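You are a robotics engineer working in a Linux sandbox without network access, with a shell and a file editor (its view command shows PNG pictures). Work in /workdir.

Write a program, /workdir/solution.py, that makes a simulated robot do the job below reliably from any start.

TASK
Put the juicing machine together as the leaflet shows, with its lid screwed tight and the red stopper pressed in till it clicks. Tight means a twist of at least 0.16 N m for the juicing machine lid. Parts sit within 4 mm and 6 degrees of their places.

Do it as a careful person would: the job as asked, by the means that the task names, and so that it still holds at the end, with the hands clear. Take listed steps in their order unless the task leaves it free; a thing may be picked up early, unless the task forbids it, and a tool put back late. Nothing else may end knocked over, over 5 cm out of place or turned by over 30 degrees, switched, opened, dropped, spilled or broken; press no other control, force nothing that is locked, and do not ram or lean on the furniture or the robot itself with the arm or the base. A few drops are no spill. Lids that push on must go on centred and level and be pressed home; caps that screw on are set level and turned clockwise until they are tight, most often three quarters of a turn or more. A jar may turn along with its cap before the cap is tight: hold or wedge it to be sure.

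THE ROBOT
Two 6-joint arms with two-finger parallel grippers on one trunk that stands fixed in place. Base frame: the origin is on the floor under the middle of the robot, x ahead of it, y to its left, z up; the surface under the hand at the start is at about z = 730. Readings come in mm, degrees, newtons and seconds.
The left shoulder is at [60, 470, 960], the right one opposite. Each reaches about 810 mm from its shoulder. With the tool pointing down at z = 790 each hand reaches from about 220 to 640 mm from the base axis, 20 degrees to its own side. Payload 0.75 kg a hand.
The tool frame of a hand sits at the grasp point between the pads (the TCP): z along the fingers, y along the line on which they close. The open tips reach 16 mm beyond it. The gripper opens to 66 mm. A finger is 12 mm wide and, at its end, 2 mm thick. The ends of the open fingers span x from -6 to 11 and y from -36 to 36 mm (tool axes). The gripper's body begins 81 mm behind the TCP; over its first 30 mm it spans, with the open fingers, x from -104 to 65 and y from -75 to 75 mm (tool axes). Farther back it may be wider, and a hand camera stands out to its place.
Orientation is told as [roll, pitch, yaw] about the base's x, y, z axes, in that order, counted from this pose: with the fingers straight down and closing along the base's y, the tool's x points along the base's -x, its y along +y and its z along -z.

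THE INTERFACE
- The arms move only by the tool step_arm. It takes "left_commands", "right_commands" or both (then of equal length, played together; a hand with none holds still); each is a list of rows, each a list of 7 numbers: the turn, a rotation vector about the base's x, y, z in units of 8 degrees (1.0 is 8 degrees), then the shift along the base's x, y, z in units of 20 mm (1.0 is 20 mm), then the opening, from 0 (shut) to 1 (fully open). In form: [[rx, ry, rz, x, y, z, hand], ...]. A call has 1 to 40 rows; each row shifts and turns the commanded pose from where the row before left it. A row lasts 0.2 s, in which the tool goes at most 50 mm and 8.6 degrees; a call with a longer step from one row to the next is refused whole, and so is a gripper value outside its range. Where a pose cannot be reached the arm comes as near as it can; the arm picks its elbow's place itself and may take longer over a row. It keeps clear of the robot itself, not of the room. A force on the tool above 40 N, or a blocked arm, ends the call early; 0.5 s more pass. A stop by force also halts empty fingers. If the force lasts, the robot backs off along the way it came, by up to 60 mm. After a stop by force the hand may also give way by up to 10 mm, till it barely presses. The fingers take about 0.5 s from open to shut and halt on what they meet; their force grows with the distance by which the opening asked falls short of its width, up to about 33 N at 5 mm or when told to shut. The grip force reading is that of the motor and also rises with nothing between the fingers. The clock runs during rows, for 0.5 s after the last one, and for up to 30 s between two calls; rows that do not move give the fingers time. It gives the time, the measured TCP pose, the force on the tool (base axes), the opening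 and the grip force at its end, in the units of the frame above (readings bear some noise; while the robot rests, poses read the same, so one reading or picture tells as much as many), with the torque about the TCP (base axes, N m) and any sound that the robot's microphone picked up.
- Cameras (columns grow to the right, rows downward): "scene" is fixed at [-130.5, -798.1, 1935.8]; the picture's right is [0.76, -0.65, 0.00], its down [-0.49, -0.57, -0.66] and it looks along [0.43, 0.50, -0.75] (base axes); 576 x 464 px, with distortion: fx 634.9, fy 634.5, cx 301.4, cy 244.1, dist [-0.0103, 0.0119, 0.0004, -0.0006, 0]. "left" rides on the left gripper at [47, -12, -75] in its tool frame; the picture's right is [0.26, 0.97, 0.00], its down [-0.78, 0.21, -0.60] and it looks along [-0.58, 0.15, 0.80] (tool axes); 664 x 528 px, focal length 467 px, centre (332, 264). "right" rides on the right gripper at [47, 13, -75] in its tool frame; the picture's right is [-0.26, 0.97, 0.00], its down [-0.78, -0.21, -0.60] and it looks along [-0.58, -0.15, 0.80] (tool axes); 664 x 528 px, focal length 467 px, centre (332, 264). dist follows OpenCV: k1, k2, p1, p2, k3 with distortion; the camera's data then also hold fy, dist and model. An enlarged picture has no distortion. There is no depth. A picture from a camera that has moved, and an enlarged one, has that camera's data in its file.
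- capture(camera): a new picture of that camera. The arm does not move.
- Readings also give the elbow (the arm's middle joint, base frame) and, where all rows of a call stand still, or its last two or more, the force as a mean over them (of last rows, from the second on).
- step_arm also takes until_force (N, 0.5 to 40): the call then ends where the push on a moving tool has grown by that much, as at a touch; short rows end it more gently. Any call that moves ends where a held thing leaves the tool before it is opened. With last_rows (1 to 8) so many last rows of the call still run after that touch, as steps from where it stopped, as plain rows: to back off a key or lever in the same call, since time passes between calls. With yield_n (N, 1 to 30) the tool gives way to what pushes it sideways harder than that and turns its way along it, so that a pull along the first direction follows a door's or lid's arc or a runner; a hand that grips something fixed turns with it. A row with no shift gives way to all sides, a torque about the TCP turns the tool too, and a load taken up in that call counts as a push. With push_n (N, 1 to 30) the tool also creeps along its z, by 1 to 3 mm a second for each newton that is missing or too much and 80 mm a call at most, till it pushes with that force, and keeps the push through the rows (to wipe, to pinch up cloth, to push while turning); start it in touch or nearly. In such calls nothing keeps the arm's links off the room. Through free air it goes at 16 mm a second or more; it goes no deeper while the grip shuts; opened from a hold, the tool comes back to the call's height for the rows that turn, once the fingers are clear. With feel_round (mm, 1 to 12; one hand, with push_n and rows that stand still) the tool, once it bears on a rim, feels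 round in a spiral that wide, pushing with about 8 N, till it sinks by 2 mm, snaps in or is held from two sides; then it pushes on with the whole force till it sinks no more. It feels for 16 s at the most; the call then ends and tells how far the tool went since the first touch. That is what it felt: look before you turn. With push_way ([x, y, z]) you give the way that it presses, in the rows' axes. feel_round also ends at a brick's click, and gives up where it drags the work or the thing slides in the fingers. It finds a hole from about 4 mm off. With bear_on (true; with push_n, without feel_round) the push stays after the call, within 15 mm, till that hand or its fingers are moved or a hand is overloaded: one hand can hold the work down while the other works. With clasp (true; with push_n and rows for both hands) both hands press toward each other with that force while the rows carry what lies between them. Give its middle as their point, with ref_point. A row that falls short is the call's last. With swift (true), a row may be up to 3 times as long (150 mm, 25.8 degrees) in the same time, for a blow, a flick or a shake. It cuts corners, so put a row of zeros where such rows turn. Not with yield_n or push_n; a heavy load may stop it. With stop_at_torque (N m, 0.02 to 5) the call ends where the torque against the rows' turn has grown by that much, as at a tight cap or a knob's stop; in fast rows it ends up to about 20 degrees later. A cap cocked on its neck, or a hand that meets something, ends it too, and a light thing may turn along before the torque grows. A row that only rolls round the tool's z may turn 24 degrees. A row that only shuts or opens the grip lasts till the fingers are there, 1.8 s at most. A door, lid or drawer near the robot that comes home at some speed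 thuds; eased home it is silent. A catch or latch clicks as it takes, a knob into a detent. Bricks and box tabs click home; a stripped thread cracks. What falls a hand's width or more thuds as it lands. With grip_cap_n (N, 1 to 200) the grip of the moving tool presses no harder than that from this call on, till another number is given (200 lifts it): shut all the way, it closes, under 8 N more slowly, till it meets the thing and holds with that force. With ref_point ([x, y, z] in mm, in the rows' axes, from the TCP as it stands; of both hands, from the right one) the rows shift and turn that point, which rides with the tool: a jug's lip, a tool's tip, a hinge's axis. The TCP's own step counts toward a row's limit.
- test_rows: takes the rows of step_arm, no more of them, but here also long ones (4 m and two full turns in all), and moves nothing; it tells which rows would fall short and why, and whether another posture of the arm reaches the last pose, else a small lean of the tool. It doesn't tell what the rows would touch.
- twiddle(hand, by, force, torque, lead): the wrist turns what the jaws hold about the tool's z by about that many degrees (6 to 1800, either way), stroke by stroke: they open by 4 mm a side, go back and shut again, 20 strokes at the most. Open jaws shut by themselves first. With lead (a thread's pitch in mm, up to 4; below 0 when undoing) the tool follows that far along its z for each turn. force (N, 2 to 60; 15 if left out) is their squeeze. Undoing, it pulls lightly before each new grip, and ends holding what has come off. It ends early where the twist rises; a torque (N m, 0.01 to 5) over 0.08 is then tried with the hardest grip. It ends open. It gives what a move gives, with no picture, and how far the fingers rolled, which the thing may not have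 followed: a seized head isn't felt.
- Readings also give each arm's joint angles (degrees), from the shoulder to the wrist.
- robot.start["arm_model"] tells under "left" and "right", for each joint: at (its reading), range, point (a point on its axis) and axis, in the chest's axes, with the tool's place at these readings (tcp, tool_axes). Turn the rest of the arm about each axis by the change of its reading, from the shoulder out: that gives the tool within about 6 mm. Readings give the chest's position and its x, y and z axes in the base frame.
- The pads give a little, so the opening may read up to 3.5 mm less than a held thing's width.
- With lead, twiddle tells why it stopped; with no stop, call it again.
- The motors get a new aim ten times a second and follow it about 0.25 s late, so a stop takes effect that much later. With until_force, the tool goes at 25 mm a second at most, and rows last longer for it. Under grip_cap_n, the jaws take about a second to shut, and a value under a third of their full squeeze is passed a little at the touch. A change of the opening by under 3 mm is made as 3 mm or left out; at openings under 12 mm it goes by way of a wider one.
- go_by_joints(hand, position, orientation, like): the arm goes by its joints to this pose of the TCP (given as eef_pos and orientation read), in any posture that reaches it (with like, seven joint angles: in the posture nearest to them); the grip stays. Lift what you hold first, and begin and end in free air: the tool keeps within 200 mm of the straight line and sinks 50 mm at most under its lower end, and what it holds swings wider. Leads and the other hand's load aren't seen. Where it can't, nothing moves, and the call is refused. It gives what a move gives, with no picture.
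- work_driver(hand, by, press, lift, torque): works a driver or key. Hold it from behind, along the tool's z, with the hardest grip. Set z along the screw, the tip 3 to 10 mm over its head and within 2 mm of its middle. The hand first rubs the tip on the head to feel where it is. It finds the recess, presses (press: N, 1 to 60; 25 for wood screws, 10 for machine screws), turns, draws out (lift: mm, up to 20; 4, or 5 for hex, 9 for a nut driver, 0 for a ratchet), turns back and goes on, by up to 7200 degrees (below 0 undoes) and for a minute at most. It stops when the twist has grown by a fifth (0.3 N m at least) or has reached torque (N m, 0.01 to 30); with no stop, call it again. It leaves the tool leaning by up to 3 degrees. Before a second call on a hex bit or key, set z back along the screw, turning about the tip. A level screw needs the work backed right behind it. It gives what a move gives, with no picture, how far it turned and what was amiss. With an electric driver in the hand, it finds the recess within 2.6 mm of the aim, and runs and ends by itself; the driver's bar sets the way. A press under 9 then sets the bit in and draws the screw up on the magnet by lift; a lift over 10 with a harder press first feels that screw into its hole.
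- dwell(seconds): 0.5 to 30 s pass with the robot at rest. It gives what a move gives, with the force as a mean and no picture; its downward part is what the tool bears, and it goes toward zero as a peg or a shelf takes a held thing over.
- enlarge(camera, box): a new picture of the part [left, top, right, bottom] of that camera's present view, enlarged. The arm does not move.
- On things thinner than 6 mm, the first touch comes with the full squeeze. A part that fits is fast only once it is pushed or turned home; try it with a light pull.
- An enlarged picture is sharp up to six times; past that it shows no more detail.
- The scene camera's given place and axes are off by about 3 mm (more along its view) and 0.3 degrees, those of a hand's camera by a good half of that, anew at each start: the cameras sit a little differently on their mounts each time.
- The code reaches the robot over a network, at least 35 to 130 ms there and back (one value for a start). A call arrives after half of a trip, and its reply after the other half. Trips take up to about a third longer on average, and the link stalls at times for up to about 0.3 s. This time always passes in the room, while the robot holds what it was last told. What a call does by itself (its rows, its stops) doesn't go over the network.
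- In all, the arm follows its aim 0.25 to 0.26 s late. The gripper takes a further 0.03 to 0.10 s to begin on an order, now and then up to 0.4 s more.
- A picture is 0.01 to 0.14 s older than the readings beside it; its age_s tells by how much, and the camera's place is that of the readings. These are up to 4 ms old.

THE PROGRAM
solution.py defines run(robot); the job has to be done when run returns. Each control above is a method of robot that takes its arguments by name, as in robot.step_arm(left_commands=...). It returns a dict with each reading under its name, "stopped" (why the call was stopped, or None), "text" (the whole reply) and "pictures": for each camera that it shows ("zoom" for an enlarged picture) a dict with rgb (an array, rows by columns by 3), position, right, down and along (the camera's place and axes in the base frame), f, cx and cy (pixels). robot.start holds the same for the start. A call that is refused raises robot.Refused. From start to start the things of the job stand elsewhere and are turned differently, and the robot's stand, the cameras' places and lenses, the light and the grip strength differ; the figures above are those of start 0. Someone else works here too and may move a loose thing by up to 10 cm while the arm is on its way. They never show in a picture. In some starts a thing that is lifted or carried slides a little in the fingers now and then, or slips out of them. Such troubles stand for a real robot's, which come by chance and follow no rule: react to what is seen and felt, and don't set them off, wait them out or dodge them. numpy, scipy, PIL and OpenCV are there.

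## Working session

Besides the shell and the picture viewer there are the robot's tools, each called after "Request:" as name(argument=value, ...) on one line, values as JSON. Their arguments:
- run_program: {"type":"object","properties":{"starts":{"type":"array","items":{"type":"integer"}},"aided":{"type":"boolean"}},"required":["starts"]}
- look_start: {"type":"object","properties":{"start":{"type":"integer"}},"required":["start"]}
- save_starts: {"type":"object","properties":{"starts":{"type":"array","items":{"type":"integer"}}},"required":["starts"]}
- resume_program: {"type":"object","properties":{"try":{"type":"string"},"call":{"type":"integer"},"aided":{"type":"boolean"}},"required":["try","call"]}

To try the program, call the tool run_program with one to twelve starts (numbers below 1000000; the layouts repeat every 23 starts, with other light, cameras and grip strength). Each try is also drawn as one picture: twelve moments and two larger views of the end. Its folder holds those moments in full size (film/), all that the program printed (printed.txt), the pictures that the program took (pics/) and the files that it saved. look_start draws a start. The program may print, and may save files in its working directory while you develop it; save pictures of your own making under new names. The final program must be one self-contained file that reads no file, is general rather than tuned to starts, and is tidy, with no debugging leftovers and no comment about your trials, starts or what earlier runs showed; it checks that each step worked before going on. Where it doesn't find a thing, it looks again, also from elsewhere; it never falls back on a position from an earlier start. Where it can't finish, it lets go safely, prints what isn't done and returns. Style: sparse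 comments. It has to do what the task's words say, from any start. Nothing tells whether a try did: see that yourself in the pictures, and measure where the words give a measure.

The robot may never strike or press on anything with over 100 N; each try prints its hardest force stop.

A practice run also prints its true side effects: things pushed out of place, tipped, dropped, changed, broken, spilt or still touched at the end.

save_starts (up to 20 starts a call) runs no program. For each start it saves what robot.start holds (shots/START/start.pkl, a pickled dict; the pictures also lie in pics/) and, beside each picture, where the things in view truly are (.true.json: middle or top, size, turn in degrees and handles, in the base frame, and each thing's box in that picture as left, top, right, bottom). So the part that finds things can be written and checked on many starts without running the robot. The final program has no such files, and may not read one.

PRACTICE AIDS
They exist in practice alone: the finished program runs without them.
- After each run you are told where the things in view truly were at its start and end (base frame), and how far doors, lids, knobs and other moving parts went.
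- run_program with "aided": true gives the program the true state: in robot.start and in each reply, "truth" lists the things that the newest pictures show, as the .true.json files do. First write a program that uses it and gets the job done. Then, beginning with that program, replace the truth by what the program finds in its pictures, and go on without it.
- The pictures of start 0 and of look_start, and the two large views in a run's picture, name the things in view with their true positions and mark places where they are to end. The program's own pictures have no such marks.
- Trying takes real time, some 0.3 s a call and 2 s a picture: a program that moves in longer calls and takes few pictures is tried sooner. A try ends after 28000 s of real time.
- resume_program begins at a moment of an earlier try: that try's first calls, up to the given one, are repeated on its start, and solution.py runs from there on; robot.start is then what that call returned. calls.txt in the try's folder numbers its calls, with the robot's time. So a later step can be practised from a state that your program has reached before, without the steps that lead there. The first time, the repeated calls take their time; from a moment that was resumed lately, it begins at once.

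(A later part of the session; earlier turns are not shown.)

```bash
cd /workdir/dev; cat p7_job.py
```

```text
# ---------------------------------------------------------------- how each part is held and where it goes

class Grip:
    """The finger tips take a part at this radius and height, across this width, opened to this gap.

    The hand leans outward to suit a sloping wall, and may slant about the line on which it closes.
    The spare slants only serve to set a fallen part right again.
    """

    def __init__(self, radius, height, width, gap, slants=(0, 12, 24), lean=0.0, force=200, spare=(42, 55)):
        self.radius, self.width, self.gap, self.force = radius, width, gap, force
        self.back = about("y", lean) @ UP
        each = np.array(sorted({sign * slant for slant in slants + spare for sign in (-1, 1)}) * 2)
        flips = np.repeat((0, 180), len(each) // 2)
        axes = about("y", lean) @ np.array([[0, 1, 0], [1, 0, 0], [0, 0, -1]]) @ about("z", flips) @ about("y", each)
        self.poses = frame((radius, 0, height) - 11 * axes[:, :, 2], axes)
        self.cost = ((np.abs(each) - slants[0]) / 30) ** 2 + 30 * np.isin(np.abs(each), spare)


class Seat:
    """The place of a part on the one below it, and the heights above that place that matter on the way in.

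    The part clears everything at `top`, is lined up at each of the `gates`, may be let go once it
    is down to `engaged`, and is held no lower than `floor`. It may have to be turned by up to
    `swivel` before it fits.
    """

    def __init__(self, below, local, top=0, gates=(), engaged=0, floor=-3, swivel=0):
        self.below, self.local = below, local
        self.top, self.gates, self.engaged, self.floor, self.swivel = top, gates, engaged, floor, swivel

    @property
    def pose(self):
        return self.below.pose @ self.local if self.below else self.local

    def offset(self, body):
        """How far the part is from here: sideways, in height and in tilt."""
        gap = body.place - self.pose[:3, 3]
        return norm(gap[:2]), gap[2], tilt_of(inverse(self.pose) @ body.pose)


GRIPS = {"base": Grip(67.2, 151, 5, 26, (0, 15, 25, 35, 45)),
         "beaker": Grip(40.6, 82, 3, 24, lean=3.9), "cup": Grip(40.6, 82, 3, 24, lean=3.9),
         "sieve": Grip(40.7, 27, 10.5, 28), "bowl": Grip(62.6, 69, 3, 24, lean=1.5),
         "seal": Grip(0, 16, 38, 52, (0, 8, 16, 26), force=4, spare=(45, 60, 75, 90, 105, 120)),
         "cage": Grip(55.4, 59, 5, 22), "strainer": Grip(52.6, 67, 10.5, 27, lean=28),
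         "auger": Grip(0, 68, 21.4, 40, (0, 12, 24, 36), spare=(50, 65, 80)),
         "lid": Grip(0, 64, 54, 66, (0, 12, 24, 36), spare=(50, 65, 80)),
         "hopper": Grip(46, 35, 2.5, 20, (0, 12), lean=42),
         "pusher": Grip(0, 74, 31, 50, (24, 36, 48, 60), spare=(75, 90)),
         "stopper": Grip(0, 24, 21.8, 42, (45, 60, 75, 90, 105, 120), spare=(135,))}
PRESSES = {"seal": Grip(0, 24, 0, 28, (0, 4), spare=()), "stopper": Grip(0, 37, 0, 8, (0, 10, 20), spare=(55,))}
SEATS = {"cup": ("base", polar(RING_RADIUS, PULP_SIDE, PLATE_TOP), 4, [4], 6),
         "beaker": ("base", polar(RING_RADIUS, JUICE_SIDE, PLATE_TOP), 4, [4], 6),
         "sieve": ("beaker", UP * 68.5, 22, [12], 6),
         "bowl": ("base", UP * DECK, 46, [16], 11),
         "seal": ("base", UP * DECK, 85, [46, 16], 18, 11),
         "cage": ("bowl", UP * 5, 80, [80], 36, 28),
         "strainer": ("bowl", UP * 5, 80, [30], 34, 26),
         "auger": ("base", UP * (DECK + 20), 65, [26], 19, -3, 60),
         "lid": ("bowl", UP * 79, 21, [6], 3),
         "hopper": ("lid", UP * 65, 16, [16], 8),
         "pusher": ("hopper", UP * -32, 76, [50], 25),
         "stopper": ("bowl", polar(SPOUT_RADIUS, JUICE_SIDE, 11.7), 12.3, [12.3], 9)}
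SIDES = {"left": ("lid", "bowl", "hopper", "auger", "pusher"),
         "right": ("sieve", "cage", "strainer", "cup", "beaker", "seal", "stopper")}
TURN_STEP = 15
TURNS = spun(np.arange(0, 360, TURN_STEP))
COLLAR = np.r_[-120:121:15, 170, 180, 190]  # clear of the notches for the spouts
PADS = frame((0, 0, 11))
AWKWARD = 24.0
ATTEMPTS = 6
LID_TRAVEL, LID_TURN, LID_TORQUE = 5.0, 270.0, 0.38


def hover(arm, seat):
    """Where a load waits, counted from clear of its seat: the way on from there takes up the shoulder's friction."""
    return 25 * UP + 14 * unit((arm.shoulder - seat.pose[:3, 3]) * (1, 1, 0))


# ---------------------------------------------------------------- looking

class Eyes:
    """Finds the parts and keeps their estimates fresh."""

    def __init__(self, world, mover):
        self.world, self.mover, self.things = world, mover, world.things

    def view(self, arm, target, size, dips, subject=None, busy=()):
        """Looks at a spot from where the least is in the way; the other hand is about to take the busy poses."""
        world, other = self.world, self.world.other(arm)
        options = np.array([(swing, dip, far) for swing in range(-45, 46, 15) for dip in dips for far in (0, 60, 130)])
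        poses = np.array([viewpoint(arm, target, bearing(target - arm.shoulder) + swing, dip, 170 + 2.2 * size + far)
                          for swing, dip, far in options])
        cost = Space(world, arm, gap=FULL_GAP, busy=busy).cost(poses, margin=44) / 2
        cost += (((options - (0, dips[0], 0)) / (45, 25, 90)) ** 2).sum(1)
        screens = [(body.shape, body.pose) for body in world.known() if body is not subject]
        screens += other.solids(busy[0] if busy else None)
        points = target + [polar(0.7 * size, angle, z * size) for angle in range(0, 360, 45) for z in (-0.6, 0.6)]
        for i in np.argsort(cost)[:25]:
            eye = carry(poses[i], world.cameras[arm.name].local[:3, 3])
            cost[i] += 8 * np.any([shape.hides(pose, eye, points) for shape, pose in screens], axis=0).mean() - 8
            cost[i] += min(length_of(arm.pose, poses[i]) / 60, 1)
        if not np.isfinite(cost.min()):
            raise Failure(f"the {arm.name} hand finds no place to look from")
        if arm.opening < 1:
            self.mover.jaws(arm, FULL_GAP)
        if length_of(arm.pose, poses[cost.argmin()]) > 20:
            self.mover.travel(arm, poses[cost.argmin()])
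        return world.look(arm.name)

    def watch(self, arm, body, pose, busy):
        """Sets this hand's camera on the part's coming pose."""
        self.view(arm, carry(pose, body.shape.middle), min(body.shape.size, 75), (28, 15, 42), body, busy)

    def park(self, arm):
        self.mover.travel(arm, viewpoint(arm, np.array([500, 380 * arm.side, 745]), 0, 72, 410))

    def examine(self, body, arms):
        """Looks at a part with these hands' cameras and the fixed one. Returns the best share of it found."""
        found = [self.world.look(arm.name) for arm in arms]
        found.append(self.world.look("scene", body.middle, 2 * body.shape.size + 110))
        return max(each.get(body, 0) for each in found)

    def confirm(self, body, arms):
        """Makes sure that a thing at rest has not been moved."""
        if body not in self.world.seen and self.examine(body, arms) < SEEN / 2:
            body.vague = True
            raise Failure(f"the {body.name} is not where it was")

    def doubt(self, body):
        """Allows for the play that a part has in its seat."""
        self.world.loosen(body, np.r_[0.5, 0.5, 0, 0, 0, DEG if body.parent else 0.2 * DEG])

    def survey(self):
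        world = self.world
        for arm in world.arms.values():
            self.mover.travel(arm, viewpoint(arm, np.array([520, 0, 745]), -45 * arm.side, 42, 520))
        tiles = [View(world, world.shoot("scene", np.array([470, y, 760]), 480), world.cameras["scene"])
                 for y in (330, 0, -330)]
        for name, xs, ys in (("base", (450, 660), (-110, 140)), ("left tray", (450, 600), (220, 490)),
                             ("right tray", (450, 600), (-440, -180))):
            body = self.things[name]
            world.put(body, likeliest(world, body, tiles, xs, ys), np.r_[15, 15, 0.3, 0.002, 0.002, 2 * DEG])
            for tile in tiles:
                world.fit(tile.picture, [body])
            body.vague = False
        for arm in world.arms.values():
            world.look(arm.name)
        for arm in world.arms.values():
            views = (tiles[:2] if arm.name == "left" else tiles[1:]) + self.scan(arm)
            for name in SIDES[arm.name]:
                self.seek(self.things[name], views, (30 * arm.side, 620 * arm.side))

    def scan(self, arm):
        """Views of this hand's half of the table."""
        views = []
        for x, y, heading, dip in ((520, 230, -45, 65), (520, 330, 0, 72), (300, 300, -25, 82)):
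            self.mover.travel(arm, viewpoint(arm, np.array([x, y * arm.side, 745]), heading * arm.side, dip, 410))
            self.world.look(arm.name)
            views.append(View(self.world, self.world.picture, self.things[arm.name + " tray"]))
        return views

    def seek(self, body, views, ys, tilt=None):
        self.assume(body, likeliest(self.world, body, views, (200, 750), sorted(ys), tilt))

    def assume(self, body, pose):
        """The body rests on the table at about this pose."""
        self.world.put(body, pose, np.zeros(6))
        self.world.loosen(body, np.r_[4, 4, 0.3, 0.002, 0.002, 3 * DEG], frame(pose[:3, 3]))
        if body.name == "stopper":
            self.world.loosen(body, spread(1, 5))

    def trial(self, body, views, pose, askew):
        """Fits the thing to the views from this pose. Returns the share of it found in each."""
        self.assume(body, pose)
        if askew:
            self.world.loosen(body, spread(6, 8))
        return [self.world.fit(view.picture, [body]).get(body, 0) for view in views]

    def refind(self, body, views):
        """Searches fresh views round the place where a loose thing was. Returns whether it is found."""
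        before, bounds = body.pose, body.middle[:2, None] + (-130, 130)
        tilts = postures(body) if body.fallen else [min(postures(body), key=lambda tilt: abs(tilt - tilt_of(before)))]
        poses = [before] + [likeliest(self.world, body, views, *bounds, tilt) for tilt in tilts]
        for askew in (body.fallen, True):
            best = max(poses, key=lambda pose: sum(self.trial(body, views, pose, askew)) - tilt_of(pose) / 900)
            if max(self.trial(body, views, best, askew)) > FOUND:
                body.vague = body.fallen = False
                return True
        self.assume(body, before)
        return False

    def spot(self, arm, body, size, dips):
        """Looks for a loose thing from near by, and for neighbours that have shifted too. Returns whether it is found."""
        world, body.vague = self.world, True
        found = self.view(arm, body.middle, size, dips, body)
        views = [View(world, world.picture, world.cameras[arm.name])]
        if body.fallen:
            views.append(View(world, world.shoot("scene", body.middle, 340), world.cameras["scene"]))
        if not self.refind(body, views):
            return False
        for other, share in found.items():
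            if other.name in SEATS and other is not body and not other.parent and share < SEEN / 2 \
                    and norm(other.place - body.place) < 160:
                self.refind(other, views)
        return True

    def inspect(self, arm, body):
        """Finds a loose thing anew, as it may have been moved or toppled; failing that, it is sought all over."""
        size, before = np.clip(body.shape.size, 50, 100), body.pose
        if self.spot(arm, body, size, (62, 50, 74)):
            return
        body.fallen = body.name in SEATS
        if self.spot(arm, body, 110, (74, 62, 50)):
            return
        for seeker in (arm, self.world.other(arm)) if body.fallen else ():
            views = self.scan(seeker)
            for tilt in postures(body):
                self.seek(body, views, (-60 * seeker.side, 680 * seeker.side), tilt)
                if self.spot(seeker, body, size, (50, 62, 74)):
                    return
        self.assume(body, before)
        raise Failure(f"cannot find the {body.name}")


# ---------------------------------------------------------------- handling

class Hands:
    """Takes parts, sets them down, presses and turns them."""

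    def __init__(self, world, mover, eyes):
        self.world, self.mover, self.eyes, self.base = world, mover, eyes, world.things["base"]

    def backward(self, body, hold):
        """The way along which the fingers leave the part."""
        grip = GRIPS[body.name]
        return body.pose[:3, :3] @ about("z", bearing(hold[:3, 3])) @ grip.back if grip.radius else UP

    def holds(self, body):
        """The tool poses that grip the part, in its own axes, by turn about its axis and by slant."""
        first = bearing(body.pose[2, :3]) + 90 if body.lying else 0
        return TURNS[:, None] @ spun(first) @ GRIPS[body.name].poses

    def costs(self, arm, body, grip, *stations):
        return Space(self.world, arm, [body, self.world.other(arm)], grip.gap).cost(*stations)

    def placing(self, arm, body, seat):
        """How awkward it is to set the part on the seat with each hold."""
        poses = seat.pose @ self.holds(body)
        cost = self.costs(arm, body, GRIPS[body.name], shifted(poses, UP * max(seat.floor, 0)),
                          shifted(poses, UP * seat.top + hover(arm, seat)))
        return np.max([np.roll(cost, -steps, 0) for steps in range(seat.swivel // TURN_STEP + 1)], axis=0)

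    def choose(self, arm, body, seat=None):
        """The best hold for taking the part, the tool's pose with it on the seat, and how awkward they are."""
        grip, holds = GRIPS[body.name], self.holds(body)
        poses = body.pose @ holds
        backs = np.array([[self.backward(body, hold) for hold in row] for row in holds])
        take = self.costs(arm, body, grip, poses, shifted(poses, 60 * backs))
        take += grip.cost + 0.3 * self.world.rng.random(take.shape)
        if body.lying:
            askew = np.maximum(np.abs(poses[..., 2, 1]) - abs(grip.back[0]), 0)
            take += np.where(askew < 0.55, (askew / 0.07) ** 2, np.inf)
        if seat is None:
            return holds.reshape(-1, 4, 4)[take.argmin()], None, take.min()
        total = take[:, None] + self.placing(arm, body, seat)
        if body.name in KEYED:
            total[~np.eye(len(TURNS), dtype=bool)] = np.inf
        i, j, k = np.unravel_index(total.argmin(), total.shape)
        return holds[i, k], seat.pose @ holds[j, k], total.min()

    def approach(self, arm, body, hold, gap, back, clear):
        """Brings the fingers to the hold from this far back, where they are clear, looking twice on the way."""
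        world, mover = self.world, self.mover
        mover.travel(arm, shifted(body.pose @ hold, back * (clear + 35)))
        world.loosen(body, np.r_[1, 1, 0, 0, 0, 0], frame(body.local[:3, 3]))
        if self.eyes.examine(body, [arm]) < SEEN:
            raise Failure(f"the {body.name} is not where it was")
        mover.jaws(arm, gap)
        mover.reach(arm, shifted(body.pose @ hold, back * clear), 2.0)
< truncated lines 282-485 >
...self.eyes.watch(world.other(arm), lid, lid.pose, [upright @ spun(angle) for angle in (0, 90, 180, 270)])
        self.approach(arm, lid, hold, FULL_GAP, back, 52)
        try:
            for force in (24, 24, 200, 200):
                self.roll_to(arm, -150)
                mover.reach(arm, frame(carry(lid.pose, hold[:3, 3]), about("z", bearing(-arm.pose[:3, 0])) @ DOWN_POSE))
                mover.jaws(arm, 0, grip_cap_n=force)
                mover.strain(arm, arm.pose, -3 * UP)
                start = arm.joints(arm.read)[5]
                tight = self.wind(arm)
                turned += arm.joints(arm.read)[5] - start
                mover.relax(arm)
                mover.jaws(arm, FULL_GAP, grip_cap_n=200)
                if tight:
                    return turned
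            raise Failure("the lid does not get tight")
        finally:
            self.roll_to(arm, entry)
            mover.straight(arm, shifted(arm.pose, back * 70), 50)


# ---------------------------------------------------------------- the job

class Job:
    def __init__(self, robot):
        self.world = World(robot)
        self.mover = Mover(self.world)
        self.eyes = Eyes(self.world, self.mover)
        self.hands = Hands(self.world, self.mover, self.eyes)
        self.things, self.arms, self.base = self.world.things, self.world.arms, self.world.things["base"]
        self.seats = {name: Seat(self.things[below], frame(point), *heights)
                      for name, (below, point, *heights) in SEATS.items()}
        self.trays = [self.things[name + " tray"] for name in self.arms]
        self.owner = {name: arm for arm in self.arms.values() for name in SIDES[arm.name]}
        self.todo = list(SEATS)

    def gaps(self, steps, bodies):
        """How near the base's plate comes to these bodies after each of the steps."""
        tree = cKDTree(np.concatenate([carry(body.pose, body.shape.skin(SKIN_STEP))[:, :2] for body in bodies]))
        rim = np.concatenate([np.linspace(a, b, int(norm(b - a) / 8) + 2) for a, b in self.base.shape.lines if a[2] < 5])
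        rim = carry(self.base.pose, rim)[:, :2] + steps[..., None, :2]
        return tree.query(rim, distance_upper_bound=30)[0].min(-1)

    def best_pull(self, arm):
        """The shift of the base after which this arm can point straight down at it, and how awkward that is."""
        lengths = np.arange(0, 300, 5)
        steps = lengths[:, None] * np.array([polar(1, angle) for angle in range(0, 360, 3)])[:, None]
        gaps = np.minimum.accumulate(self.gaps(steps, self.trays)[:, 1:], axis=1)
        steps = steps[:, :-1]
        places = self.base.place + steps
        near, far = (np.linalg.norm((places - each.shoulder)[..., :2], axis=2) for each in (arm, self.world.other(arm)))
        excess = [(16 - gaps) / 2, (near - 525) / 6, (far - 595) / 12, (375 - places[..., 0]) / 8]
        cost = (np.maximum(excess, 0) ** 2).sum(0) + (steps[..., 1] / 60) ** 2 + lengths[:-1] / 500
        return steps.reshape(-1, 3)[cost.argmin()], cost.min()

    def place_base(self):
        """Has the base stand where one arm can point straight down at it; that arm is to have the seal, too."""
        pulls = {arm: self.best_pull(arm) for arm in self.arms.values()}
        due = {arm: norm(step) > 25 for arm, (step, _) in pulls.items()}
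        main = self.owner["seal"] = min(pulls, key=lambda arm: pulls[arm][1] + 1.5 * arm.side + 5 * due[arm])
        seal, other = self.things["seal"], self.world.other(main)
        if seal.place[1] * main.side < -60:
            self.eyes.inspect(other, seal)
            self.move(seal, other, (270, 0))
        if due[main]:
            self.make_room(pulls[main][0])
            self.pull_base(main)

    def make_room(self, step):
        """Moves loose parts out of the base's way."""
        for name in self.todo:
            body, arm = self.things[name], self.owner[name]
            if self.gaps(np.linspace(0, 1.1, 30)[:, None] * step, [body]).min() < 16 or body.place[1] * arm.side < 0:
                self.eyes.inspect(arm, body)
                self.move(body, arm)

    def move(self, body, first, wanted=None):
        """Moves a loose part to a better place on the table, and stands it up if it has toppled.

        Where the first arm cannot take it, the part goes over to the other one.
        """
        toppled = body.lying and postures(body)[0] == 0
        for arm, upright in product((first, self.world.other(first)), (True, False) if toppled else (False,)):
            seat = Seat(None, frame(self.hands.free_spot(arm, body, wanted))) if upright else None
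            hold, _, cost = self.hands.choose(arm, body, seat)
            if np.isfinite(cost):
                break
        else:
            raise Failure(f"no way to hold the {body.name}")
        if arm is not first:
            self.owner[body.name] = arm
        self.eyes.park(self.world.other(arm))
        self.hands.pick(arm, body, hold)
        self.hands.set_aside(arm, wanted)

    def pull_base(self, arm):
        """Draws the base nearer by its collar, since the hands cannot point down where it stands."""
        world, mover, base, grip, other = self.world, self.mover, self.base, GRIPS["base"], self.world.other(arm)
        holds, step = spun(COLLAR)[:, None] @ grip.poses, self.best_pull(arm)[0]
        space = Space(world, arm, [base, other], grip.gap)
        ends = [pose @ holds for pose in (base.pose, shifted(base.pose, step))]
        cost = 2 * grip.cost + sum(space.cost(poses, shifted(poses, UP * 40)) for poses in ends)
        # Unless it is held on the side to which it goes, the base swings round.
        cost += (norm(step) * wrapped(COLLAR - bearing(step))[:, None] / 1500) ** 2
        if not np.isfinite(cost.min()):
            raise Failure("no way to hold the base")
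        best = np.unravel_index(cost.argmin(), cost.shape)
        hold = holds[best]
        self.eyes.view(other, np.array([(base.place[0] + 330) / 2, base.place[1], TABLE + 100]), 90, (32, 45), base,
                       [poses[best] for poses in ends])
        self.eyes.confirm(base, [other])
        self.hands.approach(arm, base, hold, grip.gap, UP, 26)
        mover.jaws(arm, 0)
        height, drag, stalls = arm.place[2], 10.0, 0
        for _ in range(30):
            step = self.best_pull(arm)[0]
            if norm(step) < 6:
                break
            step = unit(step) * min(norm(step), 22)
            # The waist is weak, so a base that sticks is rocked along the arm's own line.
            step = step + (stalls > 0) * (-1) ** stalls * 14 * unit((arm.shoulder - arm.place) * (1, 1, 0))
            steer = np.clip(-bearing(base.pose[:3, 0]), -4, 4)
            before = arm.place
            aim = frame(np.r_[(before + step)[:2], height], about("z", steer) @ (base.pose @ hold)[:3, :3])
            mover.strain(arm, aim, drag * unit(step) + 8 * UP)
            moved = (arm.place - before) * (1, 1, 0)
            stalls = stalls + 1 if moved @ step < 0.25 * norm(step) ** 2 else 0
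            drag = np.clip(norm(arm.force[:2]), 8, 25)
            base.local = shifted(base.pose, moved)
            world.loosen(base, np.r_[3, 3, 0, 0, 0, 2 * DEG])
            world.look("scene", base.place + UP * 60, 400)
            world.look(other.name)
        mover.relax(arm)
        mover.jaws(arm, grip.gap)
        mover.straight(arm, shifted(arm.pose, UP * 50))
        world.loosen(base, np.r_[2, 2, 0, 0, 0, 1 * DEG])
        self.eyes.examine(base, [other])

    def bring(self, body):
        """Takes the part from where it is to its seat."""
        hands, seat = self.hands, self.seats[body.name]
        for moves in range(3):
            arm = self.owner[body.name]
            if body.parent is None:
                self.eyes.inspect(arm, body)
            if self.seated(body):
                return
            hold, planned, cost = hands.choose(arm, body, seat)
            if cost < AWKWARD * (1 + 3 * moves):
                break
            self.move(body, arm)
        else:
            raise Failure(f"no way to bring the {body.name} to its place")
        busy = [shifted(planned, UP * height) for height in (seat.gates[-1], seat.floor)]
        busy += [shifted(planned, UP * seat.top + hover(arm, seat))]
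        busy += [shifted(body.pose @ hold, UP * height) for height in (0, 70)]
        self.eyes.watch(self.world.other(arm), body, shifted(seat.pose, UP * seat.gates[-1]), busy)
        self.eyes.confirm(self.base, [self.world.other(arm)])
        hands.pick(arm, body, hold)
        hands.lower(arm, seat, planned)
        hands.release(arm)

    def locate(self, body, drop):
        """Finds the part on the machine, where it has likely sunk by this much."""
        world, seat, start = self.world, self.seats[body.name], body.pose
        self.eyes.doubt(seat.below)
        caught = [seat.offset(body)[1] - gate for gate in seat.gates]
        for sunk, doubt in [(drop, spread(1.5, 2))] + [(sunk, spread(3, 4)) for sunk in [0] + caught if sunk >= 0]:
            world.put(body, shifted(start, -UP * sunk), doubt, self.base)
            if self.eyes.examine(body, self.arms.values()) > 0.3:
                return
        self.fell(body, start[:3, 3])
        raise Failure(f"cannot see the {body.name} on the machine")

    def fell(self, body, point):
        """The part is likely on the table below this point, any way up."""
        self.eyes.assume(body, frame((*point[:2], floor_under(self.world, point[None])[0])) @ resting(body))
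        body.fallen = True

    def seated(self, body):
        aside, height, tilt = self.seats[body.name].offset(body)
        return aside < 3.5 and -LID_TRAVEL - 3 < height < 2.5 and tilt < max(4, 120 / body.shape.size)

    def press_home(self, body):
        """The stopper has to click. The seal is silent: it is pressed till it sinks no more."""
        seat = self.seats[body.name]
        for _ in range(3):
            aside, height, _ = seat.offset(body)
            if self.world.clicked() or aside > 4:
                break
            self.hands.press(body, seat)
            self.locate(body, height)
            if height - seat.offset(body)[1] < 3:
                break
        if body.name == "stopper" and not self.world.clicked():
            raise Failure("the stopper does not click")

    def tighten(self, lid):
        turned = self.hands.screw(lid)
        self.world.loosen(self.things["bowl"], np.r_[1, 1, 0, 0, 0, 3 * DEG])
        self.locate(lid, min(turned / LID_TURN, 1) * LID_TRAVEL)
        if self.seats["lid"].offset(lid)[1] > 2 - LID_TRAVEL:
            raise Failure("the lid is not screwed down")

    def install(self, body):
        """Does whatever is still missing for the part to sit in its place."""
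        name, seat = body.name, self.seats[body.name]
        if "bowl" in self.todo:
            self.place_base()
        aside, height, _ = seat.offset(body)
        if not (body.parent and (self.seated(body) or name in PRESSES and aside < 4 and height < seat.engaged)):
            self.world.heard = ""
            self.bring(body)
            self.locate(body, 0 if name in PRESSES else seat.offset(body)[1])
        if name in PRESSES:
            self.press_home(body)
        if not (self.seated(body) or name == "stopper" and seat.offset(body)[1] < 4):
            raise Failure(f"the {name} is not seated")
        if name == "lid":
            self.tighten(body)

    def review(self):
        """Looks again at the parts that stand loosely on the machine; one that is gone is due again."""
        for name in ("pusher", "hopper", "sieve", "beaker", "cup"):
            body, arm = self.things[name], self.arms["left" if name == "cup" else "right"]
            if name not in self.todo and body not in self.world.seen:
                self.eyes.view(arm, body.middle, 70, (42, 28, 55), body)
                if body not in self.world.seen and self.eyes.examine(body, [arm]) < SEEN / 2:
                    self.world.attach(body, None)
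                    self.todo.insert(0, name)

    def recover(self):
        """Frees the hands after a step that went wrong, and finds the base again if it has been moved."""
        for arm in self.arms.values():
            if arm.opening == 0:
                self.mover.relax(arm)
            if arm.load and not self.hands.holding(arm):
                self.dropped(arm)
            elif arm.opening == 0 and not arm.load:
                self.mover.jaws(arm, min(arm.gap + 20, FULL_GAP), grip_cap_n=200)
                self.mover.straight(arm, shifted(arm.pose, UP * 40), 50)
        moved = self.base.vague
        if moved:
            free = [arm for arm in self.arms.values() if not arm.load]
            self.eyes.inspect(min(free, key=lambda arm: norm(arm.shoulder - self.base.place)), self.base)
        for arm in self.arms.values():
            if arm.load:
                self.hands.set_aside(arm)
        if moved:
            self.review()

    def dropped(self, arm):
        """The load is out of the fingers: it is either on the machine or on the table below the hand."""
        body = arm.load
        aside, height, _ = self.seats[body.name].offset(body)
        self.hands.release(arm)
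        if aside < 20:
            self.locate(body, height)
        else:
            self.fell(body, body.place)

    def attempt(self, step, *arguments):
        try:
            step(*arguments)
            return True
        except (Failure, self.world.robot.Refused) as failure:
            print(f"setback: {failure}")
            return False

    def persist(self, step):
        if not any(self.attempt(self.recover) and self.attempt(step) for _ in range(ATTEMPTS)):
            raise Failure(f"gave up after {ATTEMPTS} attempts")

    def next_part(self):
        self.install(self.things[self.todo[0]])
        self.todo.pop(0)

    def stand_back(self):
        for arm in self.arms.values():
            self.eyes.view(arm, self.base.place + UP * 190, 110, (35, 25, 45), self.base)

    def assemble(self):
        self.persist(self.eyes.survey)
        for _ in range(3):
            while self.todo:
                self.persist(self.next_part)
            self.persist(self.stand_back)
            self.persist(self.review)
            if not self.todo:
                return
        raise Failure("the parts do not stay in their places")

    def withdraw(self):
        """Leaves unfinished work with the hands empty and out of the way."""
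        self.attempt(self.recover)
        for arm in self.arms.values():
            if arm.load:
                self.attempt(self.hands.let_down, arm)
            self.attempt(self.eyes.park, arm)


def run(robot):
    job = Job(robot)
    try:
        job.assemble()
    except Failure as failure:
        print(failure)
        job.withdraw()
    print("not done: " + ", ".join(job.todo) if job.todo else "the juicing machine is put together")
```

```bash
cd /workdir/dev; sed -n 275,490p p7_job.py
```

```text
        world, mover = self.world, self.mover
        mover.travel(arm, shifted(body.pose @ hold, back * (clear + 35)))
        world.loosen(body, np.r_[1, 1, 0, 0, 0, 0], frame(body.local[:3, 3]))
        if self.eyes.examine(body, [arm]) < SEEN:
            raise Failure(f"the {body.name} is not where it was")
        mover.jaws(arm, gap)
        mover.reach(arm, shifted(body.pose @ hold, back * clear), 2.0)
        if self.eyes.examine(body, [arm]) < SEEN:
            raise Failure(f"the {body.name} is not where it was")
        mover.reach(arm, body.pose @ hold, 1.2, speed=50)

    def pick(self, arm, body, hold):
        world, mover, grip = self.world, self.mover, GRIPS[body.name]
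        back = self.backward(body, hold)
        depth = ((body.shape.corners - hold[:3, 3]) @ body.pose[:3, :3].T @ back).max()
        self.approach(arm, body, hold, grip.gap, back, max(depth, -5) + 23)
        mover.jaws(arm, 0, grip_cap_n=grip.force)
        if not max(grip.width - 4.5, 0.3) < arm.gap < grip.width + 4:
            raise Failure(f"the fingers missed the {body.name}")
        world.attach(body, arm)
        arm.load = body
        mover.check(arm, mover.straight(arm, shifted(arm.pose, UP * 30), 50))
        self.check_hold(arm, 1.5, [arm])

    def holding(self, arm):
        return arm.load is not None and arm.gap > max(GRIPS[arm.load.name].width - 6, 0.3)

    def find_load(self, arm, slip, arms):
        """Finds out how the part now lies in the fingers. Returns whether it is there."""
        for doubt in (slip, 4):
            self.world.loosen(arm.load, spread(doubt, 2 * doubt), PADS)
            if self.holding(arm) and self.eyes.examine(arm.load, arms) >= SEEN:
                return True
        return False

    def check_hold(self, arm, slip, arms):
        if not self.find_load(arm, slip, arms):
            raise Failure(f"lost hold or sight of the {arm.load.name}")

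    def goal(self, arm, seat, planned, height, aside=0):
        """The tool pose, near the planned one, that holds the load this high above the seat."""
        pose, local = shifted(seat.pose, UP * height + aside), arm.load.local
        if arm.load.name not in KEYED:
            axes = pose[:3, :3].T @ planned[:3, :3] @ local[:3, :3]
            pose = pose @ spun(np.arctan2(axes[1, 0] - axes[0, 1], axes[0, 0] + axes[1, 1]) / DEG)
        return pose @ inverse(local)

    def sink(self, arm, seat, planned, floor, aside=0, swivel=0):
        """Lowers the load in short steps, till it bears on something or is down to this height.

        Where it bears too early, it is turned by up to the swivel. Returns the plan, turned likewise.
        """
        aim = height = seat.offset(arm.load)[1]
        turns = [4.0 * np.sign(swivel)] * (abs(swivel) // 4)
        while height > floor + 2 and aim > floor - 4:
            if height - aim < 4.5:
                aim = min(aim, height) - 3
            elif turns and height > seat.engaged:
                planned = spun(turns.pop()) @ planned
            else:
                break
            reply = self.mover.nudge(arm, self.goal(arm, seat, planned, aim, aside), arm.load.place, touching=True)
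            height = seat.offset(arm.load)[1]
            if reply["stopped"]:
                break
        self.mover.relax(arm)
        return planned

    def lower(self, arm, seat, planned):
        """Takes the load through the seat's gates; where it catches, it is raised and tried a little to one side."""
        mover, body = self.mover, arm.load
        cameras = [arm, self.world.other(arm)]
        mover.travel(arm, self.goal(arm, seat, planned, seat.top, hover(arm, seat)))
        self.eyes.doubt(seat.below)
        self.check_hold(arm, 1.5, cameras)
        self.eyes.confirm(self.base, cameras)
        if seat.top > seat.gates[0] + 5:
            mover.reach(arm, self.goal(arm, seat, planned, seat.top + 8), 2.0, body.place, 40)
        tried, first = [], planned
        while len(tried) < 14:
            gate = max([gate for gate in seat.gates if gate < seat.offset(body)[1] + 4] + seat.gates[-1:])
            aside = polar(0.6 * np.sqrt(tried.count(gate)), 137.5 * len(tried))
            tried.append(gate)
            mover.reach(arm, self.goal(arm, seat, planned, gate + 7, aside), 1.5, body.place, 40)
            self.check_hold(arm, 0.5, cameras)
            mover.reach(arm, self.goal(arm, seat, planned, gate + 4, aside), 0.7, body.place, 40)
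            floor = max([lower + 7 for lower in seat.gates if lower < gate] + [seat.floor])
            swivel = seat.swivel if twist_between(first, planned)[5] < 20 * DEG else -seat.swivel
            planned = self.sink(arm, seat, planned, floor, aside, swivel)
            self.check_hold(arm, 1, cameras)
            if seat.offset(body)[1] < seat.engaged and self.centred(arm, seat, planned):
                return
        raise Failure(f"the {body.name} does not go in")

    def centred(self, arm, seat, planned):
        """Whether the load may be let go. One that has to drop the last bit is lined up once more."""
        for _ in range(3):
            if seat.floor < 15 or seat.offset(arm.load)[0] < 1.5:
                break
            self.mover.reach(arm, self.goal(arm, seat, planned, seat.floor + 1), 0.7, arm.load.place, 40)
            self.check_hold(arm, 0.5, [arm, self.world.other(arm)])
        return seat.offset(arm.load)[0] < 3

    def release(self, arm):
        """Opens the fingers and draws them off the part."""
        body, mover = arm.load, self.mover
        back = self.backward(body, inverse(body.local))
        self.world.attach(body, None)
        arm.load = None
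        mover.jaws(arm, GRIPS[body.name].gap, grip_cap_n=200)
        mover.straight(arm, shifted(arm.pose, back * 30), 50)

    def free_spot(self, arm, body, wanted=None):
        """A point on the table away from everything, near the wanted one or else handy for this arm."""
        spots = grid((255, 571), (-480, 481), 15.0).astype(float)
        spots[:, 2] = floor_under(self.world, spots)
        points = np.concatenate([carry(other.pose, other.shape.skin(SKIN_STEP))
                                 for other in self.world.known() if other is not body])
        room = cKDTree(points[points[:, 2] > TRAY + 2, :2]).query(spots[:, :2])[0] - max(body.shape.radius, 30)
        away = np.linalg.norm(spots[:, :2] - (wanted or (380, 340 * arm.side)), axis=1)
        return spots[(np.maximum([(40 - room) / 8, (285 - spots[:, 0]) / 25, away / 100], 0) ** 2).sum(0).argmin()]

    def landing(self, arm, spot):
        """The pose in which to set the load down. One that cannot be stood up is laid with its top toward the arm."""
        body, angles = arm.load, np.arange(-180, 180, 15)[:, None]
        ways, space = frame(spot, about("z", bearing(arm.shoulder - spot) + angles)), Space(self.world, arm, [body])
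        for tilt in postures(body):
            poses = ways @ resting(body, tilt) @ (TURNS if tilt else TURNS[:1])
            tools = poses @ inverse(body.local)
            cost = space.cost(tools, shifted(tools, UP * 30))
            if tilt:
                cost += (angles / 30) ** 2 + (tools[..., 2, 1] / 0.1) ** 2
            if np.isfinite(cost.min()):
                return poses.reshape(-1, 4, 4)[cost.argmin()]
        raise Failure(f"no way to set the {body.name} down")

    def set_aside(self, arm, wanted=None):
        """Sets the load down where it is easy to take again."""
        body = arm.load
        pose = self.landing(arm, self.free_spot(arm, body, wanted))
        self.mover.travel(arm, shifted(pose @ inverse(body.local), UP * 30))
        self.find_load(arm, 1.5, [arm])
        self.mover.reach(arm, shifted(pose @ inverse(body.local), UP * 8), 2.0, speed=40)
        self.let_down(arm)
        self.eyes.assume(body, pose)

    def let_down(self, arm):
        """Lowers the load onto whatever is under it, and lets go."""
        body = arm.load
        height = carry(body.pose, body.shape.corners)[:, 2].min() - floor_under(self.world, body.place[None])[0]
        self.sink(arm, Seat(None, shifted(body.pose, -UP * height)), arm.pose, -4)
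        self.release(arm)

    def press(self, body, seat):
        """Pushes the part straight down with the finger tips, one of them on its high side, ever harder."""
        world, mover, grip = self.world, self.mover, PRESSES[body.name]
        holds = (TURNS[:, None] @ grip.poses).reshape(-1, 4, 4)
        poses = seat.pose @ holds
        arms = list(world.arms.values())
        cost = np.array([self.costs(arm, body, grip, poses, shifted(poses, UP * 45)) for arm in arms])
        cost += np.tile(10 * grip.cost, len(TURNS)) + grip.gap * np.abs(poses[:, :2, 0] @ body.pose[:2, 2])
        if not np.isfinite(cost.min()):
            raise Failure(f"no way to press the {body.name}")
        cost += [[length_of(arm.pose, pose) / 200 for pose in poses] for arm in arms]
        i, j = np.unravel_index(cost.argmin(), cost.shape)
        arm, hold = arms[i], holds[j]
        self.eyes.watch(world.other(arm), body, seat.pose, [poses[j], shifted(poses[j], UP * 100)])
        raised = max(seat.offset(body)[1], 0) + 6
        if length_of(arm.pose, shifted(seat.pose @ hold, UP * (raised + 20))) > 25:
            mover.travel(arm, shifted(seat.pose @ hold, UP * (raised + 20)))
        self.eyes.examine(body, [arm, world.other(arm)])
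        mover.jaws(arm, grip.gap)
        mover.reach(arm, shifted(seat.pose @ hold, UP * raised), 1.0, speed=40)
        for push in np.arange(3, 30, 1.5):
            home = seat.pose @ hold
            reply = mover.strain(arm, shifted(home, UP * (arm.place[2] - home[2, 3] - 1)), -push * UP, 2)
            sunk = body.name == "seal" and arm.place[2] - home[2, 3] < 3
            if reply["stopped"] or world.clicked() or arm.force[2] > (22 if sunk else 32):
                break
        mover.relax(arm)
        mover.straight(arm, shifted(arm.pose, UP * 35), 50)

    def roll_to(self, arm, angle):
        """Turns the open hand on the spot, to this angle of its last joint."""
        left = angle - arm.joints(arm.read)[5]
        count = int(abs(left) / 8) + 1
        self.mover.roll(arm, left / count, count)

    def wind(self, arm):
        """One clockwise stroke, in small steps once the twist rises. Returns whether it got tight."""
        lead = LID_TRAVEL / LID_TURN
        for _ in range(12):
            count = min(int((160 - arm.joints(arm.read)[5]) / 6), 40)
            if count < 2:
                break
            if self.mover.roll(arm, 6, count, lead, stop_at_torque=0.25)["stopped"]:
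                for _ in range(10):
                    if self.mover.roll(arm, 2, 1, lead)[arm.name + "_ft_torque"][2] >= LID_TORQUE:
                        return True
                    if arm.joints(arm.read)[5] > 160:
                        break
        return False

    def screw(self, lid):
        """Turns the lid by its chute till it is tight, coming in from the side. Returns how far it went."""
        world, mover, turned = self.world, self.mover, 0.0
        arm = min(world.arms.values(), key=lambda arm: norm(arm.shoulder - lid.place))
        back = unit((arm.shoulder - lid.place) * (1, 1, 0))
        upright = frame(carry(lid.pose, (0, 0, 45)), about("z", bearing(-back)) @ DOWN_POSE)
        hold, entry = inverse(lid.pose) @ upright, arm.joints(upright)[5] - arm.offsets[5]
        self.eyes.watch(world.other(arm), lid, lid.pose, [upright @ spun(angle) for angle in (0, 90, 180, 270)])
        self.approach(arm, lid, hold, FULL_GAP, back, 52)
        try:
            for force in (24, 24, 200, 200):
                self.roll_to(arm, -150)
                mover.reach(arm, frame(carry(lid.pose, hold[:3, 3]), about("z", bearing(-arm.pose[:3, 0])) @ DOWN_POSE))
```

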